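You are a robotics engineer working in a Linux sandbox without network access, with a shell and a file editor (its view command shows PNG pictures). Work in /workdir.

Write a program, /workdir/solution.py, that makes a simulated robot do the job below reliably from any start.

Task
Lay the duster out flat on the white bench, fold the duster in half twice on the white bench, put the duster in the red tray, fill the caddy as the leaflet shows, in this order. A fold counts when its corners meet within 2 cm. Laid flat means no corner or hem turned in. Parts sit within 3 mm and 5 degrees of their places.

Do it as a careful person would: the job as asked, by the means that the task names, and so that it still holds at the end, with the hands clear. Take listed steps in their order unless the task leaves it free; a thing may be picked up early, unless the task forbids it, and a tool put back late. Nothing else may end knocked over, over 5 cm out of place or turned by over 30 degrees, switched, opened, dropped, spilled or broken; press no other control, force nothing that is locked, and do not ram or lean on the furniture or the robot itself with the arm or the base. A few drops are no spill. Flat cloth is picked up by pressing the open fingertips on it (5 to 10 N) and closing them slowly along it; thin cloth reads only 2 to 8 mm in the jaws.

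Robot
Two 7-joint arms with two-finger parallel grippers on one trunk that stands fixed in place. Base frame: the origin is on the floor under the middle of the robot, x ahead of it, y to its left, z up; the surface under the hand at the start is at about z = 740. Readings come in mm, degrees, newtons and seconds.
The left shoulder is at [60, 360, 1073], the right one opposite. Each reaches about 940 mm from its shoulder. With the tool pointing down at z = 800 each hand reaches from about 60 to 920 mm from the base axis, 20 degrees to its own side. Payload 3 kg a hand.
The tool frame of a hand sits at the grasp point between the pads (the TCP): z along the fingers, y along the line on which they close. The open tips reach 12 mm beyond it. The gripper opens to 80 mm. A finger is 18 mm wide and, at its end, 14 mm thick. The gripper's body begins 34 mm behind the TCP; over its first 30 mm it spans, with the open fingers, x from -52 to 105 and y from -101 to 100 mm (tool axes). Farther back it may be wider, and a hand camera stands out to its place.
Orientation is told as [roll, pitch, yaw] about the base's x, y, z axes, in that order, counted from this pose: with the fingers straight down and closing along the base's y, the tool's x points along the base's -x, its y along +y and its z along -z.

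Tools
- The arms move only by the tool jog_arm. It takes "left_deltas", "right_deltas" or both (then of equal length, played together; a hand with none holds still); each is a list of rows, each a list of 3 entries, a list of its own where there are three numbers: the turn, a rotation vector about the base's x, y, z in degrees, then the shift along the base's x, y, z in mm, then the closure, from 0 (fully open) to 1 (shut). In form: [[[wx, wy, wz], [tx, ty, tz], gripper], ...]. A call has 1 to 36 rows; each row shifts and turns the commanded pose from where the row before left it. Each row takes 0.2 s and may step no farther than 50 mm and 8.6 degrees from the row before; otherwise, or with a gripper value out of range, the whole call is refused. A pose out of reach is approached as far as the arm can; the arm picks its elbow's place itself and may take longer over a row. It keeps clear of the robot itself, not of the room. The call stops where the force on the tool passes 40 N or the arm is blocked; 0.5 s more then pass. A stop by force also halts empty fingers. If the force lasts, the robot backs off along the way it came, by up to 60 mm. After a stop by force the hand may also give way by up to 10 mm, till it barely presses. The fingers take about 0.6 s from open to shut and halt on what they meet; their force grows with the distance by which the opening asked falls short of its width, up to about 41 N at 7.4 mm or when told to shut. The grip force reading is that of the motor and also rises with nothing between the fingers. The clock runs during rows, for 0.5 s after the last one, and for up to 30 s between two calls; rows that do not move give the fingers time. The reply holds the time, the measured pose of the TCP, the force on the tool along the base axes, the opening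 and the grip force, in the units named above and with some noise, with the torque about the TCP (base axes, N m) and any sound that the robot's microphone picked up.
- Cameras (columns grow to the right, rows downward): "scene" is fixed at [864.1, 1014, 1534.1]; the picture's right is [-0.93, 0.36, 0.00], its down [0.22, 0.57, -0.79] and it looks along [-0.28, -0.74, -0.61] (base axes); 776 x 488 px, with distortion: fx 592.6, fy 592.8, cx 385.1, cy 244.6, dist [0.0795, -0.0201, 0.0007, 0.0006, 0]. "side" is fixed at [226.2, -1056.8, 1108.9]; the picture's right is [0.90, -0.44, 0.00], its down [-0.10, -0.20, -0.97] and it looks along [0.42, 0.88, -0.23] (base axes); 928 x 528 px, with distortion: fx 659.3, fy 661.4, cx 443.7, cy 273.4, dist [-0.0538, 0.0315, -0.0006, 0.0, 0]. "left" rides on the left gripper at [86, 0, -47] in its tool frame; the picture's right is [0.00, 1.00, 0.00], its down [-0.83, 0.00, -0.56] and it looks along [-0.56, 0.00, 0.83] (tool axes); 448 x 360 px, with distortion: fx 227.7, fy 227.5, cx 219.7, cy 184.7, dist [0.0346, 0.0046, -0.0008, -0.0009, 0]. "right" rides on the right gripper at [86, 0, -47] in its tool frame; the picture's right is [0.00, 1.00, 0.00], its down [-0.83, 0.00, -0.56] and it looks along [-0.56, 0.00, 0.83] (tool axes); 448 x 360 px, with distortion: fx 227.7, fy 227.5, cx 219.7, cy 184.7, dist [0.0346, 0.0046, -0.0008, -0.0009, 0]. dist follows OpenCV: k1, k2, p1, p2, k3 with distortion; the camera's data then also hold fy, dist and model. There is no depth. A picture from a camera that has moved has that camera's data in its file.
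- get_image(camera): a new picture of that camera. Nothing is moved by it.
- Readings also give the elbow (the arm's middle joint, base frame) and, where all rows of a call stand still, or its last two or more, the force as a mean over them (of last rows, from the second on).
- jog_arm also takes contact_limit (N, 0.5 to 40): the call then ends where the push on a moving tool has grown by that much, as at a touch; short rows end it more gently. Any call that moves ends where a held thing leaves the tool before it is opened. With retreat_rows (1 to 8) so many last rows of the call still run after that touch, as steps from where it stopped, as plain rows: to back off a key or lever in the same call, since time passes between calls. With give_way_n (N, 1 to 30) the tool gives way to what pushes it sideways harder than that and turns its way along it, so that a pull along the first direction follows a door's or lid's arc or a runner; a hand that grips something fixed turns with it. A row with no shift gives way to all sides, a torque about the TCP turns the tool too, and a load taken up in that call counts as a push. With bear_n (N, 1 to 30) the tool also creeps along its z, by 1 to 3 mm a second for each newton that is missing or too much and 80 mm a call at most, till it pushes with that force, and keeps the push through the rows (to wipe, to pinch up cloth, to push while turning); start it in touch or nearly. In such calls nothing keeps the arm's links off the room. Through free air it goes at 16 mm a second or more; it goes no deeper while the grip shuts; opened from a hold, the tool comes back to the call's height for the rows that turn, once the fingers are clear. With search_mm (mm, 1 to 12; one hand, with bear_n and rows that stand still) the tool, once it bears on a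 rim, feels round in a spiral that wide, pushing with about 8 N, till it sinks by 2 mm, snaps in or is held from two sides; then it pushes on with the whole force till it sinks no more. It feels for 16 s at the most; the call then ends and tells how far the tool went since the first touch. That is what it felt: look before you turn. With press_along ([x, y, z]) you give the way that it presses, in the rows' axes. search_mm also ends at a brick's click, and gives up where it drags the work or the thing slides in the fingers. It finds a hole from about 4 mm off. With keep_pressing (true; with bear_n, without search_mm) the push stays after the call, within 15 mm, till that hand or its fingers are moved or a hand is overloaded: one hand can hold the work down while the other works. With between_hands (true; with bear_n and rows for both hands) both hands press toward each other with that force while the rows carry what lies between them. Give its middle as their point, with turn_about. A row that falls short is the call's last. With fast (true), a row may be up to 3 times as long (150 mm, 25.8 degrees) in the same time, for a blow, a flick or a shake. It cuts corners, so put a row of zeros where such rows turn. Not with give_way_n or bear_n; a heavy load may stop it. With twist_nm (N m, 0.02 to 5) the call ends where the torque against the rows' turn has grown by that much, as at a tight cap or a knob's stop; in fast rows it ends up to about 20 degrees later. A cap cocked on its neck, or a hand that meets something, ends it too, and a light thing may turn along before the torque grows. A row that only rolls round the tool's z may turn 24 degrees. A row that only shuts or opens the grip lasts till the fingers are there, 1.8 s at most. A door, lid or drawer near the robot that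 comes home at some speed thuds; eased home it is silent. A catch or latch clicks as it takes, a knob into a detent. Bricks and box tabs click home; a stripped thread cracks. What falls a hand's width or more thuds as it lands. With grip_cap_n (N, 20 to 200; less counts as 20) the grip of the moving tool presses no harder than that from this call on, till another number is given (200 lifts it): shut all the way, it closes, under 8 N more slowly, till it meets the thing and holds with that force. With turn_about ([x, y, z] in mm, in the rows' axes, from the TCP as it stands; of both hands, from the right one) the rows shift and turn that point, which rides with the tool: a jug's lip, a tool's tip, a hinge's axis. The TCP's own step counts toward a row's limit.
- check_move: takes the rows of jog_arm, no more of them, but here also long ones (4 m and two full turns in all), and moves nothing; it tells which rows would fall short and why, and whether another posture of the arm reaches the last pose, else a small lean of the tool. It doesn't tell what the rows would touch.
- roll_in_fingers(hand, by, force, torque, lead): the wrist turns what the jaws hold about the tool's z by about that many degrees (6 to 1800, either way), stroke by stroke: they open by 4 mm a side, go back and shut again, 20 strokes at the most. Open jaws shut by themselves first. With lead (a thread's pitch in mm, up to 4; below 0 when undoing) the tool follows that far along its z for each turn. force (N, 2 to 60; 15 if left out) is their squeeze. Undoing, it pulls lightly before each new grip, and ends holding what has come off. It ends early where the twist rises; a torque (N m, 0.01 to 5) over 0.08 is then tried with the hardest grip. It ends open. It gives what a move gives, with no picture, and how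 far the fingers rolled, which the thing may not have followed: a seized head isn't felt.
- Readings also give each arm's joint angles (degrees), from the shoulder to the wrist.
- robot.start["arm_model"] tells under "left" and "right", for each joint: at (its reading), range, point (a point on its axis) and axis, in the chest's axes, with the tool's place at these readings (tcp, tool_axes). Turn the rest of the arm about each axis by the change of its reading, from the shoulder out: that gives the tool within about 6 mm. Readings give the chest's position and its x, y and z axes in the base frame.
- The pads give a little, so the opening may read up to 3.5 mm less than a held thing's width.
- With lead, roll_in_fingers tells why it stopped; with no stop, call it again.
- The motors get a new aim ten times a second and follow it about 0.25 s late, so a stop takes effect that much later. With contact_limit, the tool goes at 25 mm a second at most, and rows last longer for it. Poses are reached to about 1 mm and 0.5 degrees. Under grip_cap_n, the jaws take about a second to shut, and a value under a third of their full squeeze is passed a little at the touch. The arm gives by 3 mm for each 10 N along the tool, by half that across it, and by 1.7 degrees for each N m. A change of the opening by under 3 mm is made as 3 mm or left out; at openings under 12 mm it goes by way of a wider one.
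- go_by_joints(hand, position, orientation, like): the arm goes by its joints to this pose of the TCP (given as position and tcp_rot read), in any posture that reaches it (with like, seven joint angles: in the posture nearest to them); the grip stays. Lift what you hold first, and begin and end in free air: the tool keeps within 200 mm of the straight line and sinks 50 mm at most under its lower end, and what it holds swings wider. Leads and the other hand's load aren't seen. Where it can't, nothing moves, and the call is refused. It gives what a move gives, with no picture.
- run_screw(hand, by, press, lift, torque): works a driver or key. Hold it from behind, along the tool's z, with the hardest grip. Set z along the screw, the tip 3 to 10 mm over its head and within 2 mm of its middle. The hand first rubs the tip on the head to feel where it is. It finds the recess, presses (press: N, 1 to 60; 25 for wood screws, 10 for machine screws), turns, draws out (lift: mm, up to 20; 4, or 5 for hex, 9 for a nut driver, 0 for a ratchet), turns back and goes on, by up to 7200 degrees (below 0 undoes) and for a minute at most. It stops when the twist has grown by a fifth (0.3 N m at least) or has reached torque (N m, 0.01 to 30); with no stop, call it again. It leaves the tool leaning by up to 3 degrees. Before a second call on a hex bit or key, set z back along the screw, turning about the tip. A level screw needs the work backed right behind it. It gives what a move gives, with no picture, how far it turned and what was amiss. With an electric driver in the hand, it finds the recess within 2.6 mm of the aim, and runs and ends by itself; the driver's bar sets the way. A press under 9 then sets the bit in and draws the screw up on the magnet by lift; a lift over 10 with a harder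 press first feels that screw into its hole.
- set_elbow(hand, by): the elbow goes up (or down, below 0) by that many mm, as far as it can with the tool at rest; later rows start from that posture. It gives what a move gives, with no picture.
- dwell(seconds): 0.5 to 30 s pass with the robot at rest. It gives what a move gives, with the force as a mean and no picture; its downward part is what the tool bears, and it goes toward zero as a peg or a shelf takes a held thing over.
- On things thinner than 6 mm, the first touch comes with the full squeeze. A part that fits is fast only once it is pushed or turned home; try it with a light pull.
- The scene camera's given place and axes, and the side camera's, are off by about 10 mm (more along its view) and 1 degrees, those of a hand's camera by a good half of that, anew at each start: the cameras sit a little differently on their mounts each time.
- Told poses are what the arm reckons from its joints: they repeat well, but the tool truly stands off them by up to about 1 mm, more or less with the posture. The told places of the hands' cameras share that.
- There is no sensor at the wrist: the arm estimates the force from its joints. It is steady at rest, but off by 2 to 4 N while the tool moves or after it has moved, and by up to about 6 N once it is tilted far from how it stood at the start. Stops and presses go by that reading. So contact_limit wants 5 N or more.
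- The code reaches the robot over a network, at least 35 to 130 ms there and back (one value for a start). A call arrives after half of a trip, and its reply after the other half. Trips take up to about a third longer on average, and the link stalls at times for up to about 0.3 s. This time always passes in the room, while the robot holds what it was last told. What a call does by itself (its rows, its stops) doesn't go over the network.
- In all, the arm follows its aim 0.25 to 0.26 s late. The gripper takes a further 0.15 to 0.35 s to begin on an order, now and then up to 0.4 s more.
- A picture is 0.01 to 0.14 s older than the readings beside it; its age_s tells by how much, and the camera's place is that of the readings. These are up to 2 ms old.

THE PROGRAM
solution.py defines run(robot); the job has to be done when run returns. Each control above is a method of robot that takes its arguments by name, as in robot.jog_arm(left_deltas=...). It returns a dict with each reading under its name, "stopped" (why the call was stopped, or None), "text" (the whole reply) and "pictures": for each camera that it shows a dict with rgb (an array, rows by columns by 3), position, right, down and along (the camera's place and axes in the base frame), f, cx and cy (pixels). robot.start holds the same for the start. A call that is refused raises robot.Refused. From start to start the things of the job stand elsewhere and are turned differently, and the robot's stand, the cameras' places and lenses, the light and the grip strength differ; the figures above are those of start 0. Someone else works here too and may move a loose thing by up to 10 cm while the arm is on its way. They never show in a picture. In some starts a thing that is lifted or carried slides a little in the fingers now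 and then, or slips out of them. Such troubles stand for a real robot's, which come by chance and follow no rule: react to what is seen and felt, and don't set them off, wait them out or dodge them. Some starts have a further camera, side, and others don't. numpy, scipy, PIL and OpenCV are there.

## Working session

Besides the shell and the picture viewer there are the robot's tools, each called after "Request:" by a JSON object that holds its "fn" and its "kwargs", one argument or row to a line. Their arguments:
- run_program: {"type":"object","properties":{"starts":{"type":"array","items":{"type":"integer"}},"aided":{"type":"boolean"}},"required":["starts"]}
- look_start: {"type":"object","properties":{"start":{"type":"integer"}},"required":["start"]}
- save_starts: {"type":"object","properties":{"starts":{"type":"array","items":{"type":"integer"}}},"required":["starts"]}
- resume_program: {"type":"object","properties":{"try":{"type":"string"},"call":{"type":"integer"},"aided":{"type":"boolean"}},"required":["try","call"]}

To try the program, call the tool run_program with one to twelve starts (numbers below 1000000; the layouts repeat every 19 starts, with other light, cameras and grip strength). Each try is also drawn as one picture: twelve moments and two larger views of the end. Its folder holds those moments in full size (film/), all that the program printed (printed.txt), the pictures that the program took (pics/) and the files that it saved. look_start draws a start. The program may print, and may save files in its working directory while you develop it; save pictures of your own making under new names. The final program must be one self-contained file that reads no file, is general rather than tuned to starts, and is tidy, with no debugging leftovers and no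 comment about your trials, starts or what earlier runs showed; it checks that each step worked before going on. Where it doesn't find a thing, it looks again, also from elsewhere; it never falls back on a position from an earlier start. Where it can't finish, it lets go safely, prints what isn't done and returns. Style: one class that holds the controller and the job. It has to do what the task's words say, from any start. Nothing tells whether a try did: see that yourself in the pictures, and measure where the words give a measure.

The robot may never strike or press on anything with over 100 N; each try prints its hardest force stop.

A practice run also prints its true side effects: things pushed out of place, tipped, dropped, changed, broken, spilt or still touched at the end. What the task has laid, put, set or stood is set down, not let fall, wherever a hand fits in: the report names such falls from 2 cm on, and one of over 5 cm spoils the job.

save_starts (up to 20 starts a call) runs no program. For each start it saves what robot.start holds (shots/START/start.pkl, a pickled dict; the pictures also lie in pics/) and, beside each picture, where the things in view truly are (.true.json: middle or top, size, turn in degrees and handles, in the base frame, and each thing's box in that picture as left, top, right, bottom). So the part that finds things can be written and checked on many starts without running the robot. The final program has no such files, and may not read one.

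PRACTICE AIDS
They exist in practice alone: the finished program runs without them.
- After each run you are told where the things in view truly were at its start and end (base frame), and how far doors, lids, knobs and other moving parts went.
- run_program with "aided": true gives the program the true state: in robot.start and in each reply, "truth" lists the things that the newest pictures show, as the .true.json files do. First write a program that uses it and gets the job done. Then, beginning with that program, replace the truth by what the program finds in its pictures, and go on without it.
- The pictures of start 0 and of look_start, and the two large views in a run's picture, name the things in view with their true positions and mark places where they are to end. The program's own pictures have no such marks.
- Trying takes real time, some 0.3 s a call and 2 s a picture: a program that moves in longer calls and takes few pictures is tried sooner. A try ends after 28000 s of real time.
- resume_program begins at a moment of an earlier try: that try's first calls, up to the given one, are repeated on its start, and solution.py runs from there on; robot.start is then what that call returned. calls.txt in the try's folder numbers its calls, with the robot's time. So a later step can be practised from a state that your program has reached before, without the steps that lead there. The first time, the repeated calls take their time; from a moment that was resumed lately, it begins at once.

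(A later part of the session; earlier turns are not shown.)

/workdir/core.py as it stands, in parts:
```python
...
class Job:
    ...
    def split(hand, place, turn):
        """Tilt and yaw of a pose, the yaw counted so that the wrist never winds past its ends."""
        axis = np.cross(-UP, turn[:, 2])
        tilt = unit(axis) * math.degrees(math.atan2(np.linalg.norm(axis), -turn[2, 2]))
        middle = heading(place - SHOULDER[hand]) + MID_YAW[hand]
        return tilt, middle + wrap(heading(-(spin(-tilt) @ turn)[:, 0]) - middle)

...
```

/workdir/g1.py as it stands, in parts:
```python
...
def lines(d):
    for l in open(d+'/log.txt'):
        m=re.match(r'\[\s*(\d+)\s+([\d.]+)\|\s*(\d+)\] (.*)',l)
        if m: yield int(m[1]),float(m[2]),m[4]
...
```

View /workdir/v/a.png

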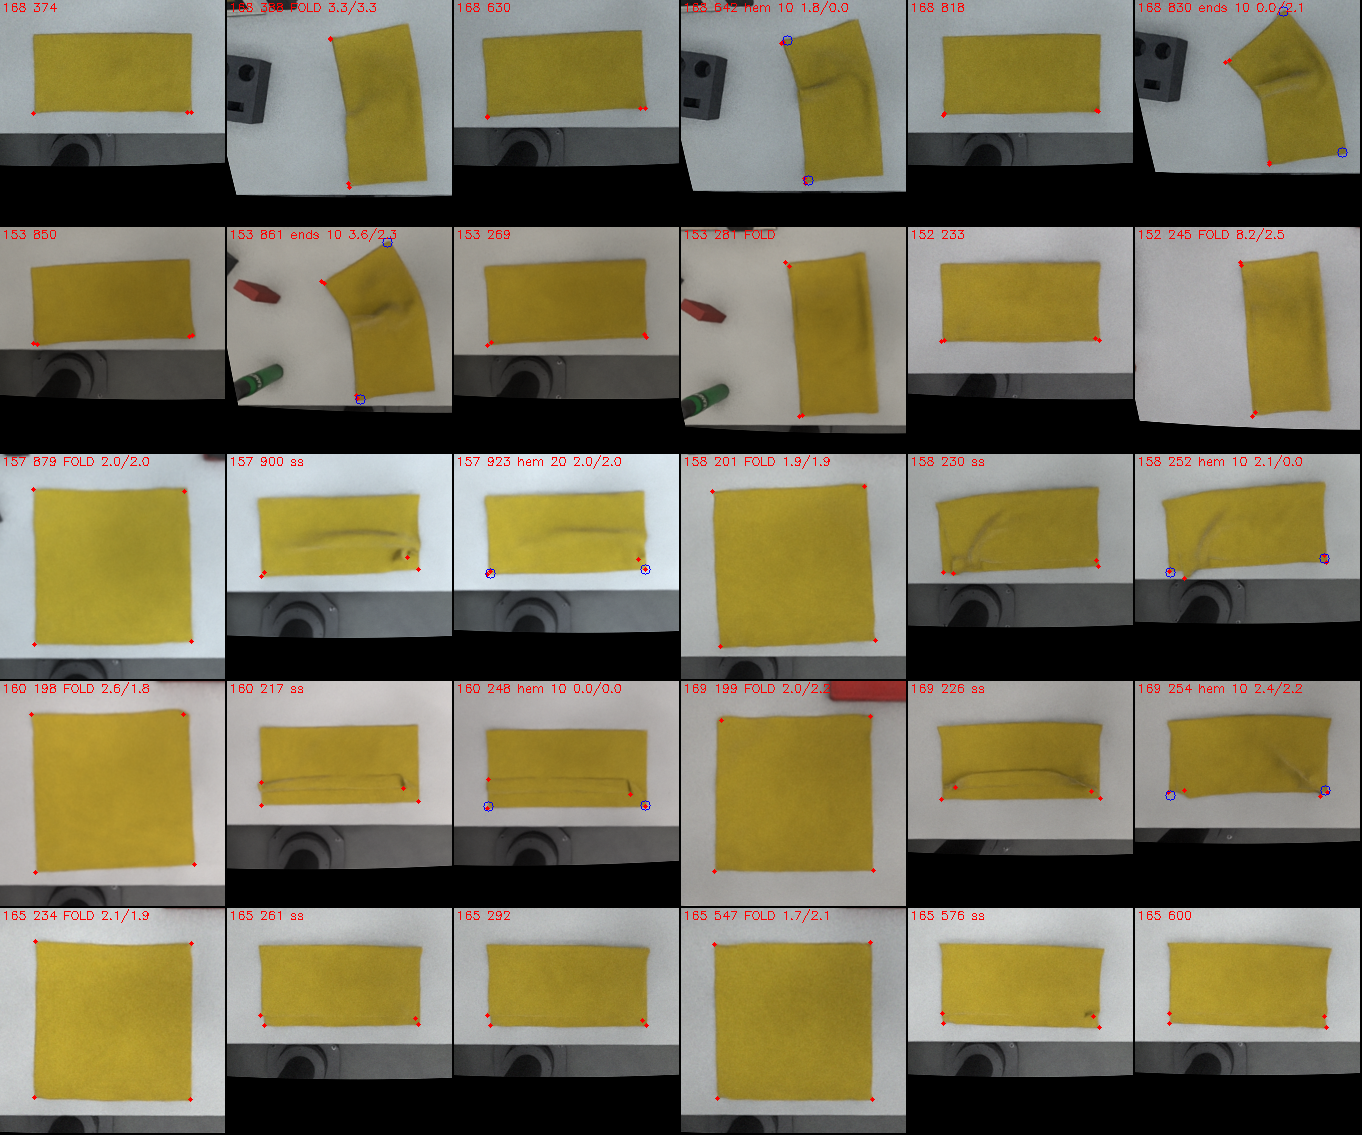

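```bash
cd /workdir && cat > m11.py <<'EOF'
import glob,re,ast,numpy as np
from g1 import lines
def nums(s): return [float(x) for x in re.findall(r'-?\d+\.?\d*',s)]
print('SLEWS'); R=[]
for d in sorted(glob.glob('runs/04[7-9]_*')+glob.glob('runs/05*')):
    L=list(lines(d)); last=None
    for i,(n,t,s) in enumerate(L):
        if s.startswith('sheet') and 'folds 1' in s: last=nums(s.split('folds 1')[1])[:4]
        if s.startswith('slew') and abs(float(s.split()[-1]))>60 and last:
            nx=next((nums(x.split('folds 1')[1])[:4] for _,_,x in L[i:] if x.startswith('sheet') and 'folds 1' in x),None)
            if nx: R.append('%s%s %d'%(d[14:],'L' if 'left' in s else '',min(nx[0],nx[2])-min(last[0],last[2])))
print(', '.join(R))
print('FOLD1')
for d in sorted(glob.glob('runs/04[89]_*')+glob.glob('runs/05*')):
    L=list(lines(d))
    for i,(n,t,s) in enumerate(L):
        if s.startswith('FOLDING 0'):
            blk=[]
            for _,_,x in L[i+1:]:
                if x.startswith(('FOLDING','DO ','draw_out','slew')): break
                blk.append(x)
            st={x.split()[1]:x for x in blk if x.startswith('STAGE')}
            if len(st)<2: continue
            def parse(x):
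                a=ast.literal_eval('['+x.split(' ',2)[2].replace('] [','], [')+']'); return np.array(a[0],float),np.array(a[1],float),a[2]
            c0,h0,w=parse(st['pinched']); c1,h1,_=parse(st['placed'])
            held=[int(np.argmin(np.linalg.norm(c0-h,axis=1))) for h in h0]
            rest=[k for k in range(4) if k not in held]; 
            if len(rest)!=2: continue
            rest=sorted(rest,key=lambda k:-c0[k][1])
            T=[np.array(ast.literal_eval(x[5:x.index(' top')]),float) for x in blk if x.startswith('TRUE')]
            sh=[nums(x.split('folds 1')[1]) for x in blk if x.startswith('sheet') and 'folds 1' in x]
            if not T: continue
            f=lambda v:'%3d%4d%4d'%tuple(v)
            print(d[7:8]+d[13:],s.split()[3][:4],s.split()[-1],' | '.join('%s ;%s ;%4d ;%s ;%4d%4d'%(f(c0[k]-h0[a]),f(c1[k]-h1[a]),(h1[a]-c1[rest[a]])[0],f(T[0][k]-T[0][rest[a]]),*(T[-1][k]-T[-1][rest[a]])[:2]) for a,k in enumerate(held)),w,[int(x) for x in sh[-1][1:4:2]] if sh else '')
EOF
python3 m11.py
```

```text
SLEWS
100 -2, 102 -4, 103 -5, 103 -2, 103 -7, 105 -5, 106 -6, 106 -3, 106 -5, 110 -4, 110 -4, 112 1, 113 -4, 95 -7, 97 -10, 97 -6, 97 -7, 98 -5, 114 -6, 114 0, 114 -7, 115 -1, 115 1, 117 -2, 117 -1, 119 1, 122 -2, 122 0, 126 1, 126 -3, 131 -2, 131 -13, 131 -2, 131 -6, 132 -1, 133 -3, 134 -4, 134 1, 134 -1, 134 -3, 135 -3, 136 -8, 136 -5, 138 -2, 141 -1, 142 -1, 142 -3, 142 -18, 143 -7, 143 -2, 145 -4, 145 -6, 145 -1, 145 -4, 147 -4, 147 1, 147 -5, 150 -3, 150 1, 151 -3, 151 -2, 152L -8, 152L -1, 153L -8, 153L -61, 155L -3, 158L -2, 160 -2, 161L -1, 162 -1, 165L -3, 165L -3, 168L -15, 168L -32, 168L -72, 169L -2, 170 -2
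FOLD1
8t100 7 0.0   0   6  -1 ;  0   6  -1 ;  25 ; -2   0   2 ;  -4  -3 |   1  -4   5 ; -1  -4   4 ;  12 ;-11  -1   8 ;  -1   2 [2.4, 2.0] [-7, 2]
8t100 4 0.5   0   9 -13 ;  4   9 -12 ;  20 ; 27  -6  -2 ;  -1   6 |   0 -15  -9 ;  3 -14  -8 ;  33 ; 50   4   8 ;  44  26 [2.4, 2.0] [-15, -16]
8t102 4 0.0  -1   9   5 ; -2   9   4 ;  23 ; -1   0   1 ;  -2   1 |   0   3   1 ;  0   4   1 ;  27 ;  3  11   8 ;  -2   7 [1.9, 2.5] [-2, -2]
8t102 4 0.0   1   7 -14 ;  3   7 -13 ;  27 ; 42  -8   5 ;  53  -5 |  -1 -21   1 ; -1 -22   1 ;  28 ; 60  -8   5 ;  64  -4 [2.5, 2.0] [-2, -6]
8t102 7 0.5   0  -3   0 ;  0  -4   0 ;  24 ; 40 -28  13 ;  47 -26 |   1  -6 -10 ;  2  -4  -9 ;  23 ; 22   1  15 ;   1  17 [2.6, 2.7] [-19, -12]
8t102 4 0.0  -1  10  -2 ;  0  10  -2 ;  21 ; -8   6   1 ; -12   5 |   1  -6 -14 ;  4  -5 -13 ;  14 ;-22  24  13 ; -30  19 [2.2, 2.5] [7, -4]
8t103 4 0.0  -1   9  -1 ;  0  10  -2 ;  21 ; -3 -19  10 ;  -4 -15 |   1 -11 -14 ;  5 -10 -13 ;  19 ; -2  -2  13 ;  -8  -4 [1.8, 2.4] [-4, -1]
8t103 4 0.5   0  14 -15 ;  4  14 -13 ;  31 ; 14   7  18 ;   6   9 |   0 -14 -14 ;  5 -14 -14 ;  19 ;-17   7  10 ; -20   9 [2.5, 2.4] [3, -1]
8t103 4 0.0   1  14 -14 ;  4  14 -14 ;  22 ;  1   2  17 ;  -4   2 |   0 -11 -13 ;  4 -12 -12 ;  17 ; -9   0  15 ; -13   2 [2.4, 2.4] [2, 1]
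8t103 4 0.0   0   1   4 ; -2   1   4 ;  17 ;-12 -15  -1 ; -16 -11 |   0  -9 -14 ;  4  -9 -13 ;  22 ; 15   4  23 ;   2   0 [2.1, 2.7] [-2, 3]
8t103 4 0.0   0  13 -15 ;  4  13 -14 ;  22 ;  7 -13  16 ;  -3 -12 |   0 -15  14 ; -3 -16  13 ;  24 ; -8   0  13 ; -12   4 [2.4, 2.5] [-4, 0]
8t105 4 0.5   1   0 -11 ;  4   0 -11 ;  12 ;-13 -29  10 ; -24 -23 |   0  -7 -13 ;  4  -7 -12 ;  24 ; -2  -2  12 ;  -6  -6 [2.0, 2.7] [-5, 3]
8t105 4 0.0   1  -5   2 ;  1  -4   2 ;  20 ;-11 -15   1 ; -13 -11 |   0 -20   1 ;  0 -20   1 ;  27 ; -3  -1   4 ;  -5  -4 [2.7, 2.1] [-1, 2]
8t106 4 0.0   0 -10   3 ; -1 -10   4 ;  22 ; -3 -18   0 ;  -6  -9 |   2 -15  -1 ;  1 -16  -1 ;  23 ;  7  -4   1 ;   7  -3 [1.9, 1.9] [1, -2]
8t106 4 0.0  -1  10 -15 ;  3  10 -14 ;  21 ;-16  -5   8 ; -16  -4 |   1  -5 -14 ;  4  -5 -13 ;  24 ;  7   8  18 ;  -5   2 [2.2, 2.5] [0, 4]
8t106 4 0.5  -1   8   0 ; -1   8   1 ;  25 ;  4  -2   0 ;   2  -3 |   1 -16 -12 ;  4 -16 -13 ;  24 ;  8  -4  -1 ;   3  -4 [2.2, 1.9] [-1, -1]
8t110 4 0.0   0  19  -1 ;  1  18  -1 ;  26 ; 10   6   1 ;  10   5 |   0  -3   3 ;  0  -3   3 ;  26 ; -1  10   2 ;  -1   7 [2.1, 1.9] [-3, 0]
8t110 4 0.5   0  -8   5 ; -1  -8   4 ;  14 ;-14 -16  -5 ; -14  -9 |   1  -7 -14 ;  4  -7 -14 ;  19 ;  4   2   7 ;  -1  -2 [1.9, 1.9] [-1, -2]
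8t112 7 0.0   0   2   2 ;  0   3   2 ;  31 ; 13 -11   3 ;  12  -8 |   0  -7 -14 ;  3  -9 -14 ;  15 ; -7 -18  10 ;  -7 -19 [1.8, 1.8] [-2, 0]
8t112 4 0.0   0   9  -1 ;  1  10  -1 ;  11 ;-12   1  -1 ; -12  -3 |   0  -5 -13 ;  4  -5 -13 ;  30 ; 12  22  23 ;  -6   6 [1.8, 1.8] [-1, 0]
8t112 4 0.0   0   3 -13 ;  3   3 -13 ;  21 ;  4   0   9 ;   2   5 |   0   1 -13 ;  5   0 -13 ;   8 ;-11  23  12 ; -19  14 [1.8, 1.8] [0, -1]
8t113 4 0.5   1   3  -2 ;  1   3  -3 ;  13 ; -6   1   9 ; -11  -3 |   1  -8 -14 ;  5  -8 -14 ;  21 ;  9  13  15 ;  -3   4 [2.4, 2.2] [-3, 2]
8t95 4 0.0   0  11 -13 ;  4  12 -13 ;  22 ; -8  -5   7 ; -10  -6 |   0  -7  -9 ;  3  -7  -9 ;  24 ;  4   4   2 ;   5  -2 [2.5, 2.1] [-2, 3]
8t97 4 0.0  -1   8 -11 ;  2   7 -12 ;  23 ;  9  -4   3 ;   8   3 |  -1   4   4 ; -1   4   3 ;  25 ; -5  11   4 ;  -6   8 [1.8, 1.8] [-2, 0]
8t97 4 0.5   0  -2 -13 ;  3  -3 -13 ;  16 ; -3 -27  12 ; -15 -18 |   0  -9 -11 ;  2  -9 -11 ;  20 ; -3  -1  12 ;  -5  -5 [2.0, 2.0] [-1, 0]
8t97 4 0.0  -1  15  -6 ;  1  15  -6 ;  19 ;-11   2   6 ; -15  -3 |  -1  13   3 ; -1  13   2 ;  15 ;-14  15  -2 ; -17   9 [2.2, 1.8] [0, 2]
8t97 4 0.0   1  -2   3 ;  0  -2   3 ;  26 ; -3  -9   0 ;  -4  -7 |  -1  -6  -1 ;  0  -5  -1 ;  19 ; -6   3   0 ;  -9   5 [2.6, 1.8] [-1, 0]
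8t98 4 0.0   0   9   6 ; -2   9   6 ;   9 ;-13   2   7 ; -13   1 |   0   2   5 ; -2   3   5 ;  16 ;-11  16   6 ; -11  10 [2.5, 1.8] [-1, -2]
8t98 4 0.5  -1  14 -15 ;  3  13 -14 ;  22 ; -9  -4  11 ; -18  -8 |   0  -4   7 ; -2  -4   7 ;  19 ;-15   7  -4 ; -19   5 [2.2, 1.8] [0, 2]
8t98 4 0.5  -1   9 -11 ;  2   9 -10 ;  22 ;  3  -8  16 ;  -4  -8 |   1 -19  -9 ;  3 -19 -10 ;  23 ; -1  -5   6 ;  -1  -5 [2.2, 2.5] [-2, 0]
9t114 4.5 10  -1  10 -13 ;  3  10 -12 ;  29 ; 19  -4  22 ;  19  -4 |   0  -1   8 ; -2  -2   8 ;  25 ;  1  10   1 ;   1  10 [2.6, 2.0] [0, -1]
9t114 4.5 10  -1  10   1 ; -1   8   1 ;  29 ;  1  -3   8 ;   1  -3 |   0  -6   6 ; -1  -6   6 ;  23 ; -1   8  -1 ;  -1   8 [2.6, 2.0] [0, 1]
9t114 4.5 10   0  11 -14 ;  4  10 -13 ;  36 ; 17  -8  21 ;   9  -7 |   0 -15  -1 ; -1 -15  -1 ;  20 ; -2   3   5 ;  -5   5 [2.6, 2.3] [0, 1]
9t114 4.5 10   0   0   6 ; -1   0   6 ;  22 ; -2 -15   1 ;  -3 -12 |   0   7 -14 ;  4   7 -14 ;  24 ; 13  21  11 ;   5  12 [2.3, 2.0] [-1, -1]
9t115 4.5 10   0  -5   4 ; -1  -6   4 ;  31 ; 40 -15  25 ;  -1 -19 |   1  -4  10 ; -3  -4  10 ;  29 ; 29  21  32 ;  -4  12 [2.5, 2.5] [-11, 1]
9t115 4.5 10   1  12 -11 ;  4  11 -11 ;  33 ;-16 -12   9 ; -23 -10 |   0  -2   0 ;  0  -3   0 ;  28 ;  2   5  15 ;  -7  -2 [2.5, 2.9] [-1, 0]
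9t115 4.5 10   0   8 -14 ;  3   8 -13 ;  35 ;  7  -6  23 ;  -2  -2 |   0   5   2 ; -1   5   2 ;  27 ;  0  14   6 ;  -2  10 [2.2, 2.5] [0, -1]
9t115 4.5 10   1   0 -13 ;  4   0 -13 ;  25 ; 11 -19   8 ;   1  -9 |   1 -17  -8 ;  3 -17  -7 ;  32 ;  7  -3   2 ;   5  -3 [2.2, 2.9] [2, -1]
9t117 11.5 20   6   5 -28 ; 16   4 -14 ;  33 ; 13  -8  29 ;  -2  -1 |  -1 -12 -15 ;  3 -13 -13 ;  31 ;  9   3  17 ;   0   2 [2.4, 2.3] [-2, -1]
9t117 6.0 10   0  -5  -4 ;  1  -5  -4 ;  30 ; 20 -15   4 ;  19 -10 |   0 -16  -3 ;  0 -16  -2 ;  35 ;  3  -1   1 ;   3   0 [1.6, 2.4] [-2, 4]
9t119 4.5 6  -2  11  -5 ;  0  11  -4 ;  31 ;  6  -1   5 ;   2   1 |   2 -10  -2 ;  1 -10  -1 ;  32 ; 10   3   3 ;   0   0 [2.4, 2.4] [0, -1]
9t122 4.5 10   0   5  -3 ;  1   5  -2 ;  28 ; 17  -5   2 ;  15  -1 |  -1 -15 -12 ;  3 -15 -11 ;  27 ;  3   6  15 ;   0   6 [1.4, 2.4] [-2, 4]
9t122 4.5 10   0  15   2 ;  0  14   2 ;  19 ;  8  -1   7 ;   7  -1 |   1  -8  -5 ;  2  -8  -6 ;  38 ; 12   5  18 ;   5   6 [1.7, 2.4] [-1, 2]
9t122 4.5 10   0   3  -1 ;  0   2   0 ;  26 ; 12  -9  -3 ;  13 -10 |   0  -1   0 ;  0  -1   0 ;  26 ;-10  16   1 ; -19   9 [1.7, 3.1] [-12, 7]
9t123 4.5 6   0  10  -3 ;  1  10  -3 ;  30 ; 50  -1  15 ;  60  -3 |  -1  -3   5 ; -2  -3   4 ;  32 ;  5  17   2 ;   4  13 [2.3, 1.8] [1, -1]
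9t123 11.5 6   0  10 -13 ;  3  10 -13 ;  39 ;  3   0  -2 ;   3   0 |   0  -3 -14 ;  3  -3 -13 ;  29 ; 15  16  18 ;  15  16 [2.6, 2.1] [-2, -1]
9t126 4.5 10   0   2   2 ; -1   1   2 ;  29 ;  9 -11   3 ;   6  -2 |   1  -5   7 ; -1  -5   7 ;  27 ;  1   8  -1 ;  -1   6 [1.9, 2.4] [-2, 0]
9t126 4.5 10   0  13 -11 ;  3  13 -10 ;  30 ;  7  -6  19 ;   2  -4 |   1   0   5 ; -1   0   4 ;  25 ;  3  13   0 ;   3  10 [2.6, 1.9] [0, -1]
9t126 4.5 10   0   2  -4 ;  1   2  -4 ;  25 ; 12 -10   4 ;  12 -10 |  -1 -13  -2 ;  0 -13  -2 ;  28 ; -6   3   0 ;  -6   3 [1.7, 2.6] [-13, -5]
9t126 4.5 10  -1   8   3 ; -1   8   3 ;  29 ; -1   0   2 ;  -1   1 |   1  -5   2 ;  0  -4   2 ;  28 ; -9  13   2 ; -13  12 [1.9, 3.1] [-7, 1]
9t126 4.5 10  -1  11 -12 ;  3  11 -11 ;  30 ;  4  -4  14 ;   4  -4 |   0   1   9 ; -2   0   8 ;  26 ;  3  12   3 ;   3  12 [2.4, 2.4] [-3, -2]
9t131 4.5 6   0  12   2 ;  1  13   2 ;  36 ; -3  -6   3 ;  -8  -6 |   0 -11 -14 ;  5 -11 -14 ;  26 ;  0   3  11 ;  -4   2 [2.6, 2.6] [0, -5]
9t131 11.5 10  -1  10   1 ;  1  10   1 ;  33 ; 11  -6   3 ;   9   3 |  13  -7 -20 ; 23   4 -16 ;  26 ; 17  12  22 ;  16  13 [1.9, 2.2] [-1, 3]
9t131 4.5 10   1   5 -13 ;  5   4 -13 ;  28 ; 10  -9  14 ;   3   0 |  -1 -11  -9 ;  2 -11  -8 ;  29 ; -1   5  11 ;  -6   6 [2.6, 2.6] [1, -2]
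9t131 4.5 10   1  13 -13 ;  4  12 -12 ;  31 ; 15  -2   9 ;  -1  -2 |   1   5   1 ;  0   6   2 ;  28 ;  2  16   4 ;   0   8 [2.6, 2.6] [-2, 1]
9t132 4.5 10  -2  15  -5 ;  0  15  -3 ;  31 ;  5  -1  12 ;   4  -2 |   1 -14  -1 ;  1 -14   0 ;  26 ; 13   0   2 ;  13   1 [2.4, 2.1] [2, -1]
9t132 4.5 10  -1   3 -14 ;  3   3 -14 ;  27 ; 41 -20  18 ;  44 -20 |   0 -13   9 ; -2 -13   8 ;  31 ; 35  11  33 ;  54   3 [2.4, 2.4] [-7, 2]
0t133 5.19 10   0  11 -11 ;  4  10 -11 ;  27 ;  4  -4  12 ;   0  -3 |   0  -6   8 ; -2  -6   7 ;  28 ; -5   4   3 ;  -5   3 [2.0, 2.4] [0, 0]
0t134 5.19 10  -1  13  -2 ; -1  14  -1 ;  28 ;  5  -4  10 ;  -1  -5 |   0  -3 -14 ;  5  -3 -13 ;  32 ; 18  19  12 ;   7  11 [2.1, 1.9] [-2, -2]
0t134 5.19 10   1  -8   2 ; -1  -7   2 ;  27 ;  2 -12   2 ;  -1  -7 |   0  -3   3 ; -1  -3   3 ;  26 ;  3   3  -2 ;   1   2 [2.5, 1.9] [-1, -1]
0t134 5.19 10   0  10 -12 ;  3  10 -12 ;  22 ; -5   0  14 ; -13   0 |   1   3   4 ; -1   4   3 ;  27 ;  7  10   1 ;   5   9 [2.3, 1.9] [-7, -6]
0t134 5.19 10  -1  15 -14 ;  4  14 -13 ;  25 ;  4  -2   5 ;  -2  -2 |   0   7   2 ;  0   8   2 ;  28 ; 10  20  12 ;   4  10 [2.5, 2.5] [-1, 0]
0t135 5.19 10   0   9  -3 ;  2   8  -3 ;  46 ; 33   1  16 ;  33   7 |   0  -5   2 ;  0  -5   2 ;  26 ; 15  12   2 ;  15  13 [2.1, 1.8] [5, 16]
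0t135 5.19 10   0  -6  -2 ;  1  -7  -2 ;  29 ; 63 -21  27 ;  67 -17 |   0  -3   4 ; -1  -3   3 ;  21 ; 54  -3   2 ;  58  -3 [1.8, 1.8] [-2, 0]
0t135 5.19 10   1  -1   5 ; -1  -2   4 ;  23 ; -1 -19   3 ;  -2 -16 |  -1  -3 -14 ;  4  -4 -14 ;  22 ; -1  -1   4 ;  -2  -1 [1.8, 2.1] [-1, -2]
0t136 5.19 20   0  10  10 ; -3   9  10 ;  29 ; -9 -23   4 ; -16 -20 |   1  -5   1 ;  0  -5   1 ;  23 ; 11  11   2 ;   9  13 [2.1, 1.8] [3, -9]
0t136 5.19 10   0   9 -15 ;  1  22  -7 ;  23 ; 10   5   0 ;  10   5 |   0   1   9 ; -2   0   9 ;  35 ;  2  12   2 ;   2  10 [1.8, 1.8] [-1, 0]
0t136 5.19 10   0  13  12 ; -3  12  12 ;  28 ;  4  -5   8 ; -13  -9 |   0  -5   2 ; -1  -5   2 ;  27 ; 14  10  13 ;  14   9 [2.4, 1.8] [4, -11]
0t136 5.19 10   1  17  -9 ;  3  18  -8 ;  27 ;  2  -2  15 ;   1   1 |   0  -1 -14 ;  3   0 -13 ;  27 ;  6  24  13 ;  -2  13 [2.4, 2.1] [-2, -1]
0t136 5.19 10   1  -7   1 ;  0  -6   2 ;  25 ; -1 -10   5 ;  -3  -6 |   0 -10  -2 ;  0 -10  -2 ;  26 ;  1  -1  10 ;  -4   1 [2.4, 2.4] [1, -5]
0t138 12.2 0   0   9   6 ; -1   9   6 ;  33 ; 13  -4   0 ;  15  -3 |   0  -6   5 ; -1  -5   5 ;  29 ;  9   6  -9 ;  10   2 [2.1, 2.1] [4, 5]
0t141 5.19 10  -1  11  -8 ;  2  10  -8 ;  31 ;  4  -4  14 ;  -3  -2 |   0 -14 -14 ;  5 -13 -13 ;  26 ;  1   5  14 ;  -2   5 [2.1, 2.3] [1, -1]
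0t142 12.2 10   0   8 -15 ;  4   8 -15 ;  25 ; 26 -11  20 ;   9   3 |   0 -12  -8 ;  2 -13  -8 ;  26 ; -4   5  10 ; -11   8 [2.1, 2.1] [-1, -2]
0t142 12.2 10   0   5 -14 ;  4   5 -14 ;  30 ; 15  -6  13 ;   8   2 |   0 -10  -7 ;  2 -10  -6 ;  27 ; -1   5  11 ;  -7   6 [1.9, 2.5] [-2, -2]
0t142 6.69 10   0  17 -14 ;  4  16 -13 ;  30 ; 10  -4  21 ;   1  -3 |   1   3   3 ; -1   2   3 ;  30 ;  3  11   2 ;   1   5 [2.5, 2.5] [-1, -3]
0t143 5.19 10   0  14  -3 ;  1  13  -2 ;  22 ; -1  -2   1 ;  -8  -4 |   0   7   4 ; -1   5   4 ;  28 ;  5   7   2 ;   3   2 [2.0, 2.0] [-1, -2]
0t143 5.19 10   0   9   3 ; -1   8   3 ;  25 ;  1 -11  -4 ;   4  -6 |   0   6  -1 ;  0   5   0 ;  24 ; 13  12   5 ;  15   5 [2.0, 1.2] [3, 1]
0t143 5.19 6  -1  14 -14 ;  3  13 -13 ;  26 ;  1   0  10 ;  -2   1 |   0   3  -2 ;  1   3  -2 ;  24 ;  9  12   2 ;  10   6 [2.3, 1.2] [0, -2]
0t145 5.19 10   0   1 -13 ;  4   1 -11 ;  26 ;  8 -15   7 ;   0  -5 |   0 -15  -8 ;  2 -16  -7 ;  22 ; -8   3   1 ; -12   7 [1.9, 2.2] [-1, -1]
0t145 5.19 10   0   1 -13 ;  3   1 -12 ;  28 ; 15 -11  10 ;   5  -1 |   0 -15  -2 ;  1 -15  -2 ;  26 ; -5   2   2 ;  -7   7 [1.9, 2.6] [-1, -1]
0t145 5.19 10   0   4 -14 ;  5   3 -14 ;  25 ;  6 -16  11 ;  -4  -6 |  -1 -11 -12 ;  3 -11 -11 ;  26 ;  1   3   9 ;  -7   4 [1.9, 2.2] [-3, -1]
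0t145 5.19 10   0   2 -14 ;  4   1 -13 ;  31 ; 15 -14  12 ;   6  -4 |   1 -16  -8 ;  3 -17  -7 ;  23 ; -3   2   5 ;  -5   3 [1.9, 2.6] [-3, -1]
0t147 5.19 10  -2  20   1 ; -3  20   1 ;  31 ;  7  -2   4 ;   6  -1 |   0  -4 -14 ;  4  -3 -13 ;  24 ; 17  17  11 ;   4   8 [2.0, 2.5] [-1, 0]
0t147 5.19 10  -1   3  -5 ;  1   3  -5 ;  21 ; 10   2   8 ;   3   7 |  -1  -9 -14 ;  3  -8 -13 ;  28 ; 19  13  23 ;   0  10 [2.5, 2.5] [0, -1]
0t147 5.19 10   0  16   0 ; -1  16  -1 ;  23 ;  2  -2  -1 ;  -7  -9 |   1  -9 -13 ;  5 -10 -13 ;  28 ; 15  -1  18 ;   6   0 [2.5, 2.9] [-1, 0]
0t150 5.19 0   0   6   5 ; -1   5   4 ;  23 ;  2  -2  -1 ;   5  -2 |   1   7   2 ;  0   6   2 ;  27 ;  8  19   3 ;   4   6 [1.8, 1.8] [-1, 0]
0t150 12.2 10   1   5   8 ; -2   5   7 ;  25 ;-11  11   5 ; -21   7 |   2  10 -13 ;  4  11 -11 ;  -2 ;-25  35   4 ; -33  35 [2.8, 1.8] [15, -3]
0t150 13.7 10   0  -9   5 ; -1 -10   4 ;  25 ;  4 -21   5 ;  -4 -15 |   0 -20  -1 ;  0 -20  -1 ;  26 ;  2  -9   1 ;   0  -8 [2.1, 2.4] [-3, 1]
0t151 5.19 10   0   0 -11 ;  4   1 -11 ;  28 ; 13 -21  16 ;   2 -11 |   1 -22   0 ;  1 -22   0 ;  25 ; 14  -4   3 ;  14  -5 [2.4, 2.0] [0, -1]
0t151 12.2 0   1   2 -11 ;  3   1 -12 ;  32 ; 22 -20  13 ;  12 -11 |   0  -5   2 ; -1  -5   3 ;  28 ; 16   2   4 ;  16   2 [2.4, 1.7] [6, 3]
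0t151 5.19 10  -1  13  -4 ;  1  12  -4 ;  30 ;  1   2   8 ;   0   2 |   1  -9 -11 ;  4  -8 -10 ;  28 ; 14   6  18 ;   4   3 [2.4, 2.4] [-1, -1]
1t152 5.19 10   0  12 -14 ;  4  12 -14 ;  28 ; 18  -5  16 ;   2  -6 |   1  -7   5 ; -1  -7   5 ;  29 ;  7  11   2 ;   6   9 [2.8, 1.9] [1, -1]
1t152 5.19 10   0   9 -13 ;  3   9 -13 ;  31 ; 24  -4  16 ;   9   3 |   1 -12  -6 ;  2 -11  -6 ;  20 ; -8   3   5 ; -14   6 [2.6, 2.6] [1, -2]
1t153 5.19 10   1  -3   2 ;  0  -3   3 ;  33 ; 12 -16   8 ;   7  -8 |  -1  -4  -2 ;  1  -4  -2 ;  27 ;  9   8  10 ;   7   3 [2.3, 1.8] [-1, -1]
1t153 5.19 10   0  12 -14 ;  3  11 -13 ;  24 ;  1  -8   9 ;  -1  -9 |   1 -14  -1 ;  2 -15  -1 ;  18 ;  4  -6   1 ;   3  -7 [1.8, 2.0] [0, -2]
1t155 5.19 10   2   5  16 ; -4   5  16 ;  32 ; -2  -4   1 ;  -2  -4 |   0  -9 -13 ;  4  -9 -12 ;  29 ;  8  -3  11 ;   6  -5 [1.9, 1.9] [0, -2]
1t157 13.7 6   1  10   4 ;  0   9   3 ;  28 ;  7  -8   5 ;   6  -7 |   2   9 -13 ;  5  12 -11 ;  36 ; 25  24   7 ;  21  17 [2.0, 2.0] [-1, 0]
1t158 5.19 10  -1  12  -6 ;  1  13  -6 ;  23 ; -1 -22  10 ; -15 -32 |   1  -4   2 ; -2  -4   3 ;  30 ; 12   4   0 ;  15   4 [1.9, 1.9] [2, -4]
1t158 5.19 10   0  10  -5 ;  2  11  -5 ;  23 ; -9  -3   2 ; -11  -3 |   0   5   2 ; -1   5   3 ;  32 ;  5   5   5 ;   4  -1 [2.4, 2.5] [-2, 2]
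1t160 5.19 10  -1  16  -2 ;  0  17  -2 ;  29 ; 48   0  21 ;  61  -2 |  -1  12 -12 ;  3  12 -12 ;  28 ; 28  31  18 ;  27  33 [2.6, 1.8] [-3, -1]
1t160 5.19 10   0  -8   1 ; -1  -8   0 ;  31 ; 16 -11   4 ;  10 -12 |   0  -7 -13 ;  4  -8 -13 ;  29 ; 14  -1   3 ;  11  -2 [1.9, 1.9] [1, 0]
1t161 13.7 10   0   6 -12 ;  3   7 -11 ;  39 ;  3 -11   9 ;  -1  -6 |   1  -8  10 ; -2  -8  10 ;  25 ; -1   7   2 ;  -3   5 [2.9, 2.3] [0, 0]
1t162 5.19 0   1  -2  15 ; -4  -3  13 ;  32 ;  5  -8   3 ;   4  -5 |   0 -10 -13 ;  4 -10 -13 ;  27 ;  7   0   4 ;   4  -2 [2.3, 1.8] [-2, -1]
1t165 5.19 10   1  16  -1 ;  0  15  -1 ;  35 ; 22   8   9 ;  22   8 |   0 -11  -5 ;  2 -11  -5 ;  25 ; 12   6   1 ;  11   8 [2.1, 1.9] [2, 8]
1t165 5.19 10   0   4  -1 ;  1   4  -2 ;  30 ; 20   1  10 ;  20   1 |   0   0  -2 ;  1   0  -2 ;  34 ; 24  11   7 ;  23   4 [1.7, 2.1] [6, 7]
1t165 5.19 10   1   6   2 ;  0   6   1 ;  30 ; 16  -2   5 ;  16  -2 |   0  -6  -4 ;  1  -6  -4 ;  42 ; 29   4   7 ;  29   4 [1.7, 2.3] [9, 4]
1t168 5.19 10   0  17 -10 ;  2  17  -8 ;  28 ;  1  -2  11 ;  -1   0 |   1   3   1 ;  0   2   1 ;  30 ;  3  13   4 ;   0   9 [2.7, 2.4] [0, -2]
1t168 5.19 10   0  14 -10 ;  3  14  -9 ;  28 ;  5  -4  21 ;   2   0 |   0   9  -2 ;  0   9  -2 ;  26 ;  8  21  11 ;  -1  11 [2.7, 2.1] [-1, 0]
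1t168 5.19 10   1   6 -12 ;  3   5 -12 ;  24 ;  8  -7  -1 ;   4  -3 |   0  -3 -15 ;  4  -4 -14 ;  27 ;  3   5  14 ;   2   4 [2.1, 2.1] [0, -2]
1t169 12.2 10   1  -1 -13 ;  5  -1 -14 ;  32 ; 26 -31  25 ;   3 -35 |   0  -2   0 ;  0  -2   0 ;  29 ; 15  19  41 ; -10  15 [2.0, 2.2] [-4, -1]
1t169 12.2 10   1   5  -9 ;  3   5  -8 ;  39 ;  4  -9   2 ;   1  -3 |   0   1  -2 ;  1   1  -2 ;  27 ;  0   8   3 ;  -3   6 [2.6, 1.6] [0, -2]
1t170 5.19 10   0  12   2 ; -1  11   2 ;  23 ;  3  -5   3 ;   2  -5 |   0 -14 -14 ;  4 -13 -13 ;  34 ; 23   6  27 ;  10   1 [2.0, 2.7] [-2, -1]
```

```bash
cd /workdir && python3 g8.py 051 8 157:100:850 161:140:330 && cp v/a.png v/b.png && python3 g8.py 051 8 168:140:330 158:380:645 169:250:475 155:135:230 153:680:795
```

```text
Traceback (most recent call last):
  File "/workdir/g8.py", line 24, in <module>
    for e in ast.literal_eval(x[x.index('['):x.index(' lean')]): cv2.circle(im,f(e[0]),5,(0,0,255),1)
             ~~~~~~~~~~~~~~~~^^^^^^^^^^^^^^^^^^^^^^^^^^^^^^^^^^
    return _convert(node_or_string)
    return list(map(_convert, node.elts))
    return tuple(map(_convert, node.elts))
    return _convert_signed_num(node)
    return _convert_num(node)
    _raise_malformed_node(node)
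    ~~~~~~~~~~~~~~~~~~~~~^^^^^^
    raise ValueError(msg + f': {node!r}')
ValueError: malformed node or string on line 1: <ast.Call object at 0x7f0b6eab79d0>
```

View /workdir/v/b.png

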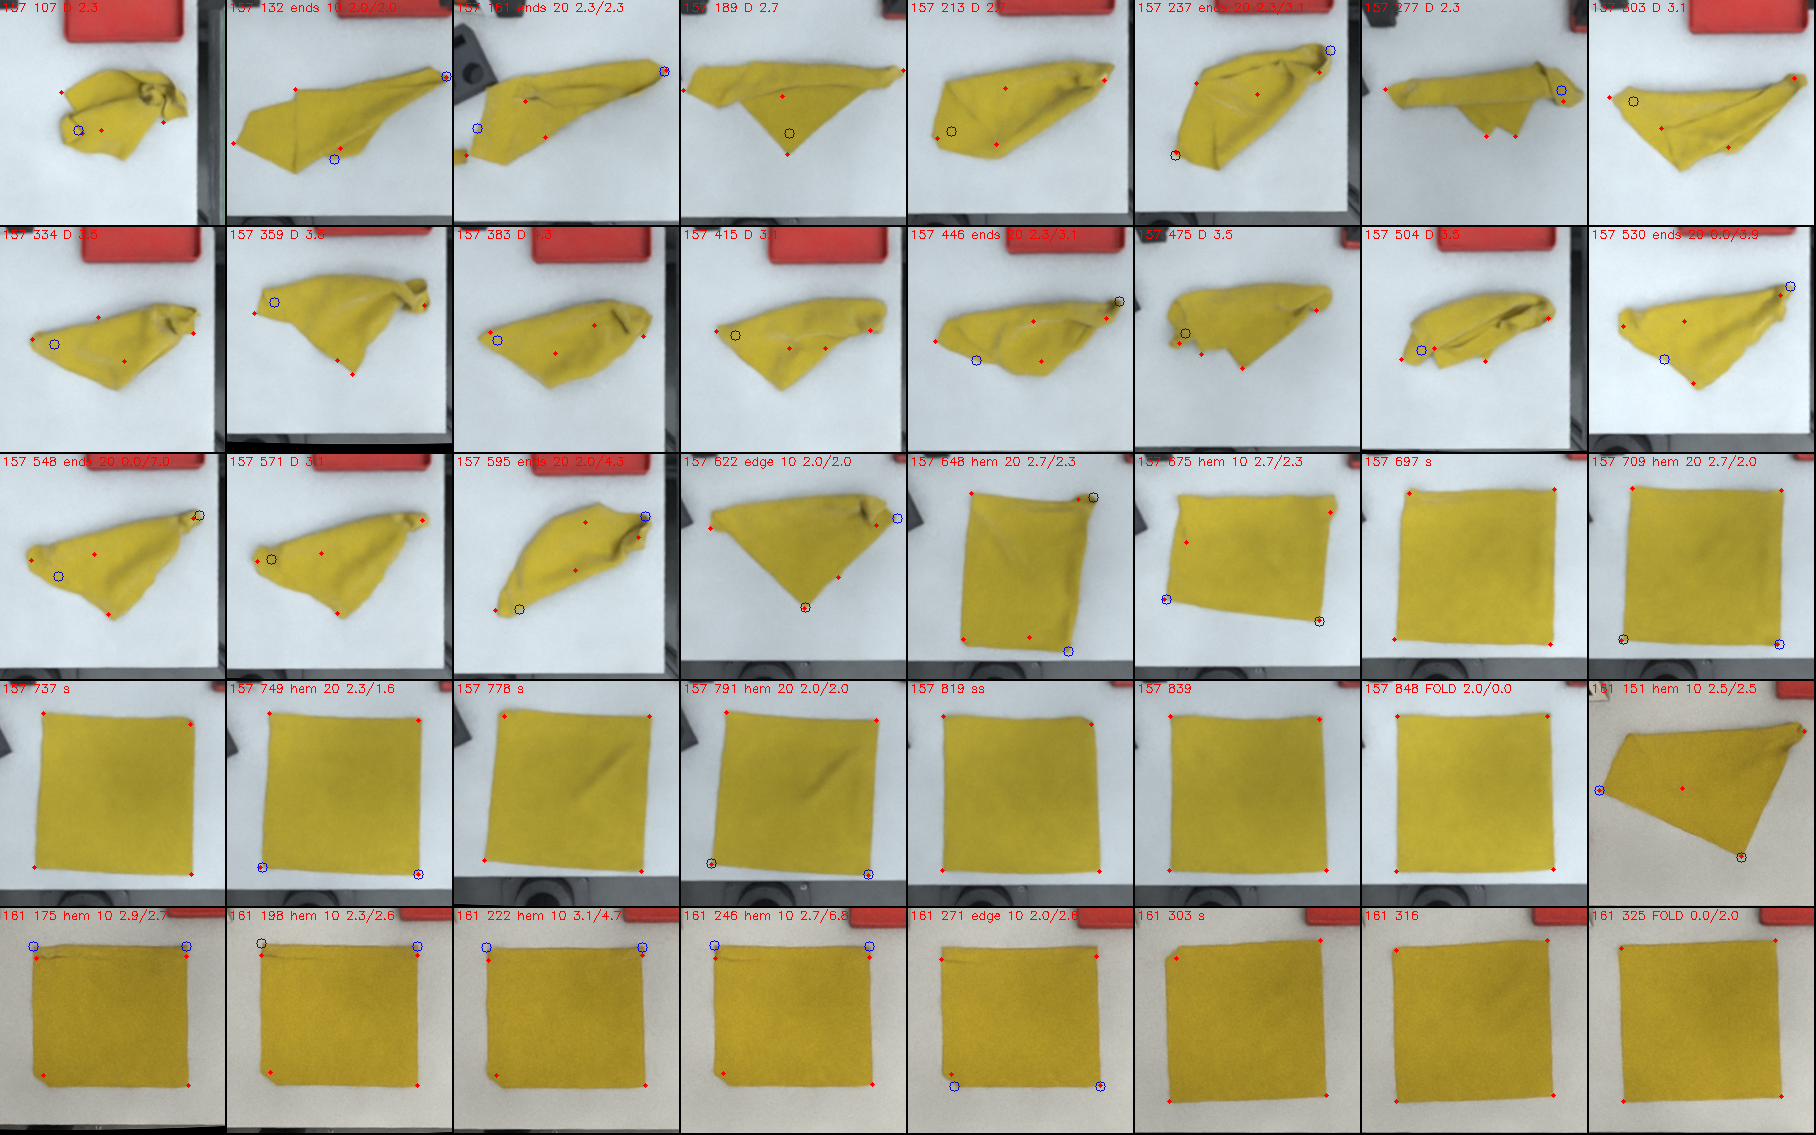

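View /workdir/v/a.png

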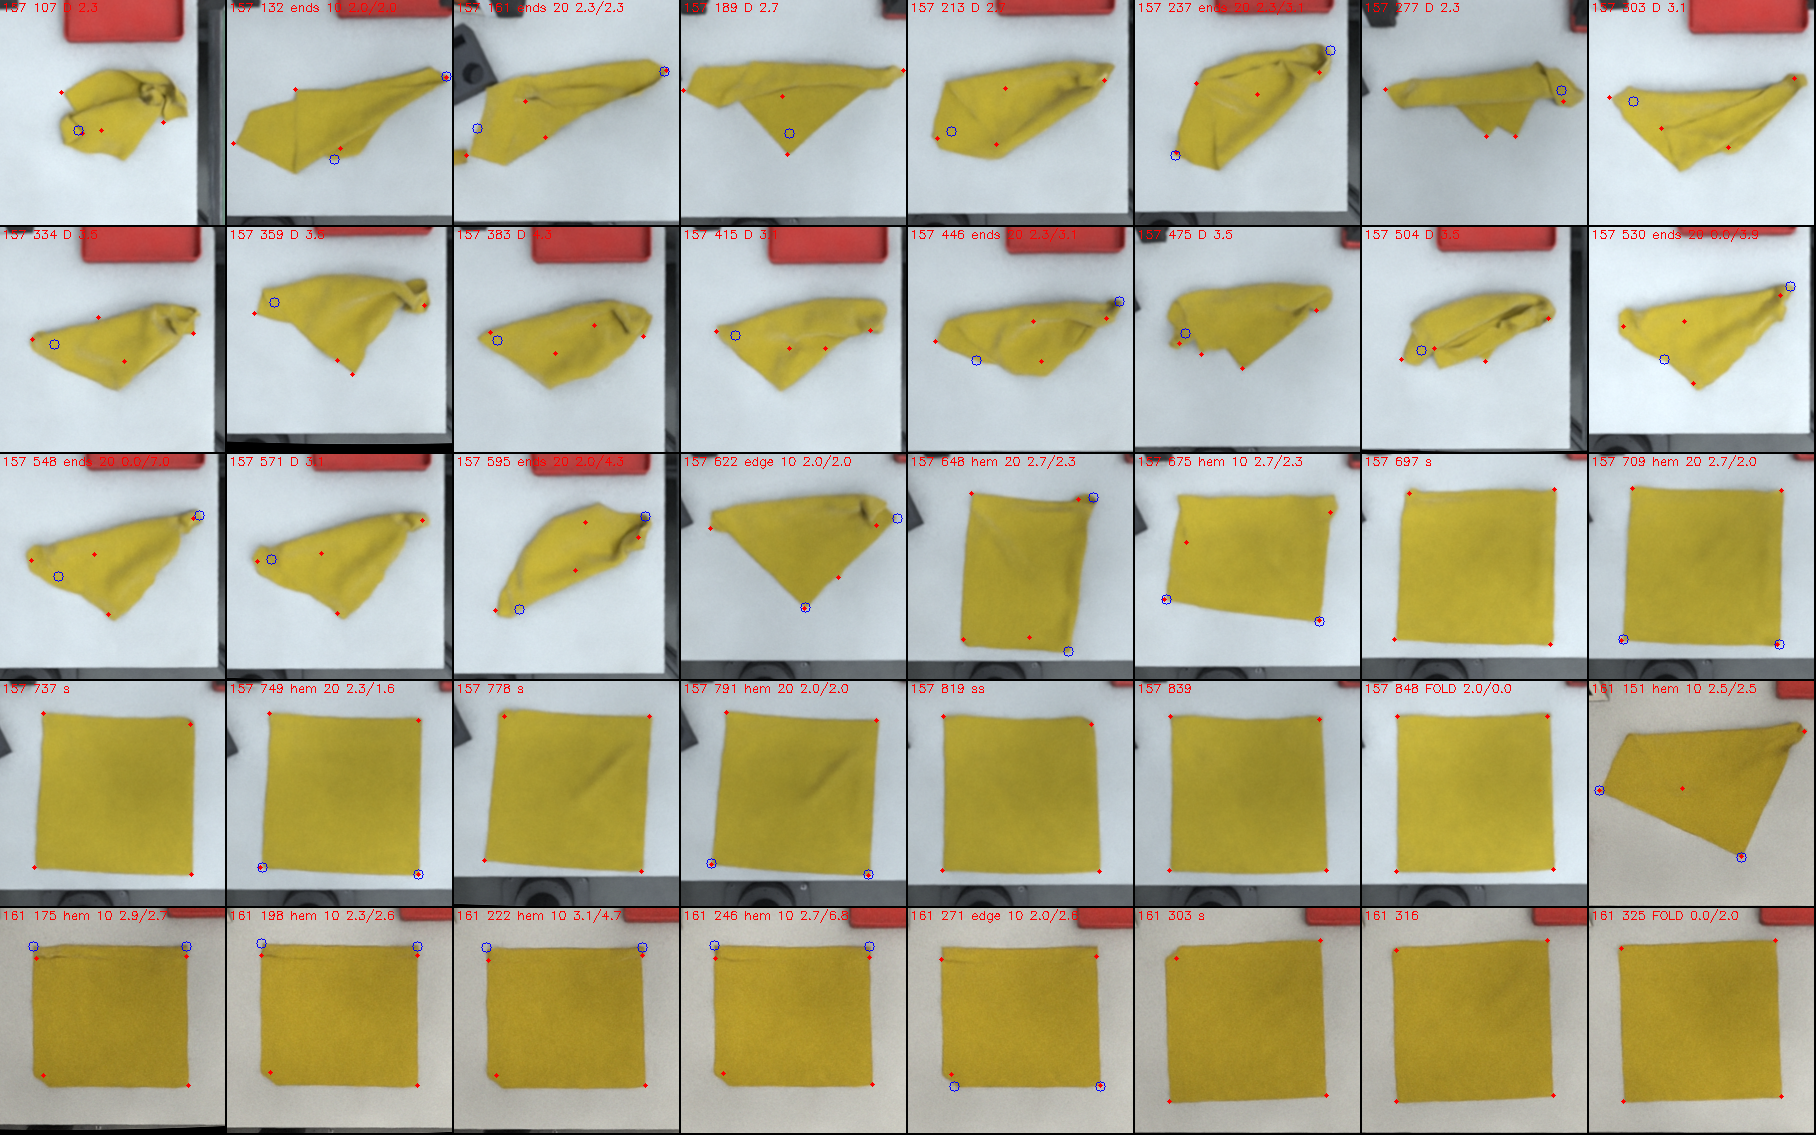

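```bash
cd /workdir && sed -i "s/for e in ast.literal_eval(x\[x.index('\['):x.index(' lean')\])/for e in eval(x[x.index('['):x.index(' lean')])/" g8.py && python3 g8.py 051 8 168:140:330 158:380:645 169:250:475 155:135:230 153:680:795; grep -E "sheet|TRUE" runs/051_start157/log.txt | awk -F'|' '{split($1,a," "); t=a[length(a)]; if (t>690 && t<850) print}' | sed 's/sheet \[\[.*\]\] folds//' | cut -c1-140
```

```text
[355 697.4|3069] TRUE [[758, -347, 741], [429, -337, 741], [439, -6, 745], [749, -37, 760]] top 760.0 open 0.96
[355 697.4|3069]  0 [ -2. -11. -16.  -0.] [5.8 3.2 6.9 3.7] shear -12 creases 0
[361 709.5|3092] TRUE [[758, -347, 741], [429, -337, 741], [439, -6, 745], [761, -29, 756]] top 756.0 open 0.97
[361 709.5|3092]  0 [ -5. -11.  -7.   0.] [5.8 2.2 3.3 4. ] shear -3 creases 0
[375 737.5|3169] TRUE [[432, -327, 741], [750, -324, 758], [775, -11, 750], [446, 8, 741]] top 758.0 open 0.98
[375 737.5|3169]  0 [  0. -14.  -6.   1.] [5.5 8.2 3.2 5.6] shear 1 creases 0
[382 749.9|3190] TRUE [[432, -327, 741], [759, -328, 756], [775, -11, 750], [446, 8, 741]] top 756.0 open 0.98
[382 749.9|3190]  0 [ -1. -14.  -5.   1.] [5.1 3.3 3.2 5.8] shear 2 creases 0
[398 778.9|3278] TRUE [[740, -323, 750], [411, -307, 741], [434, 28, 744], [739, -14, 761]] top 761.0 open 0.98
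[398 778.9|3278]  0 [ -4. -12.  -9.   1.] [4.8 2.9 6.8 4.4] shear -7 creases 0
[405 791.8|3302] TRUE [[740, -323, 750], [411, -307, 741], [434, 28, 744], [758, -4, 751]] top 752.0 open 0.98
[405 791.8|3302]  0 [ -5. -13.  -8.   2.] [5.1 4.1 3.4 5.5] shear -6 creases 0
[419 819.8|3377] TRUE [[429, -347, 741], [740, -330, 756], [758, -15, 753], [430, -12, 741]] top 756.0 open 0.96
[419 819.8|3377]  0 [ -5. -15.  -3.  -1.] [7.9 9.6 3.5 4.4] shear 15 creases 0
[429 839.2|3421] TRUE [[430, -346, 741], [752, -332, 756], [758, -15, 753], [430, -12, 741]] top 756.0 open 0.96
[429 839.2|3421]  0 [ -5. -15.  -3.  -2.] [7.3 5.5 3.5 5.2] shear 11 creases 0
[435 848.4|3442] TRUE [[432, -346, 741], [756, -333, 758], [757, -13, 752], [427, -11, 741]] top 758.0 open 0.99
[435 848.4|3442]  0 [ -0.  -1. -10.  -3.] [4.5 6.7 4.2 3.5] shear -1 creases 0
```

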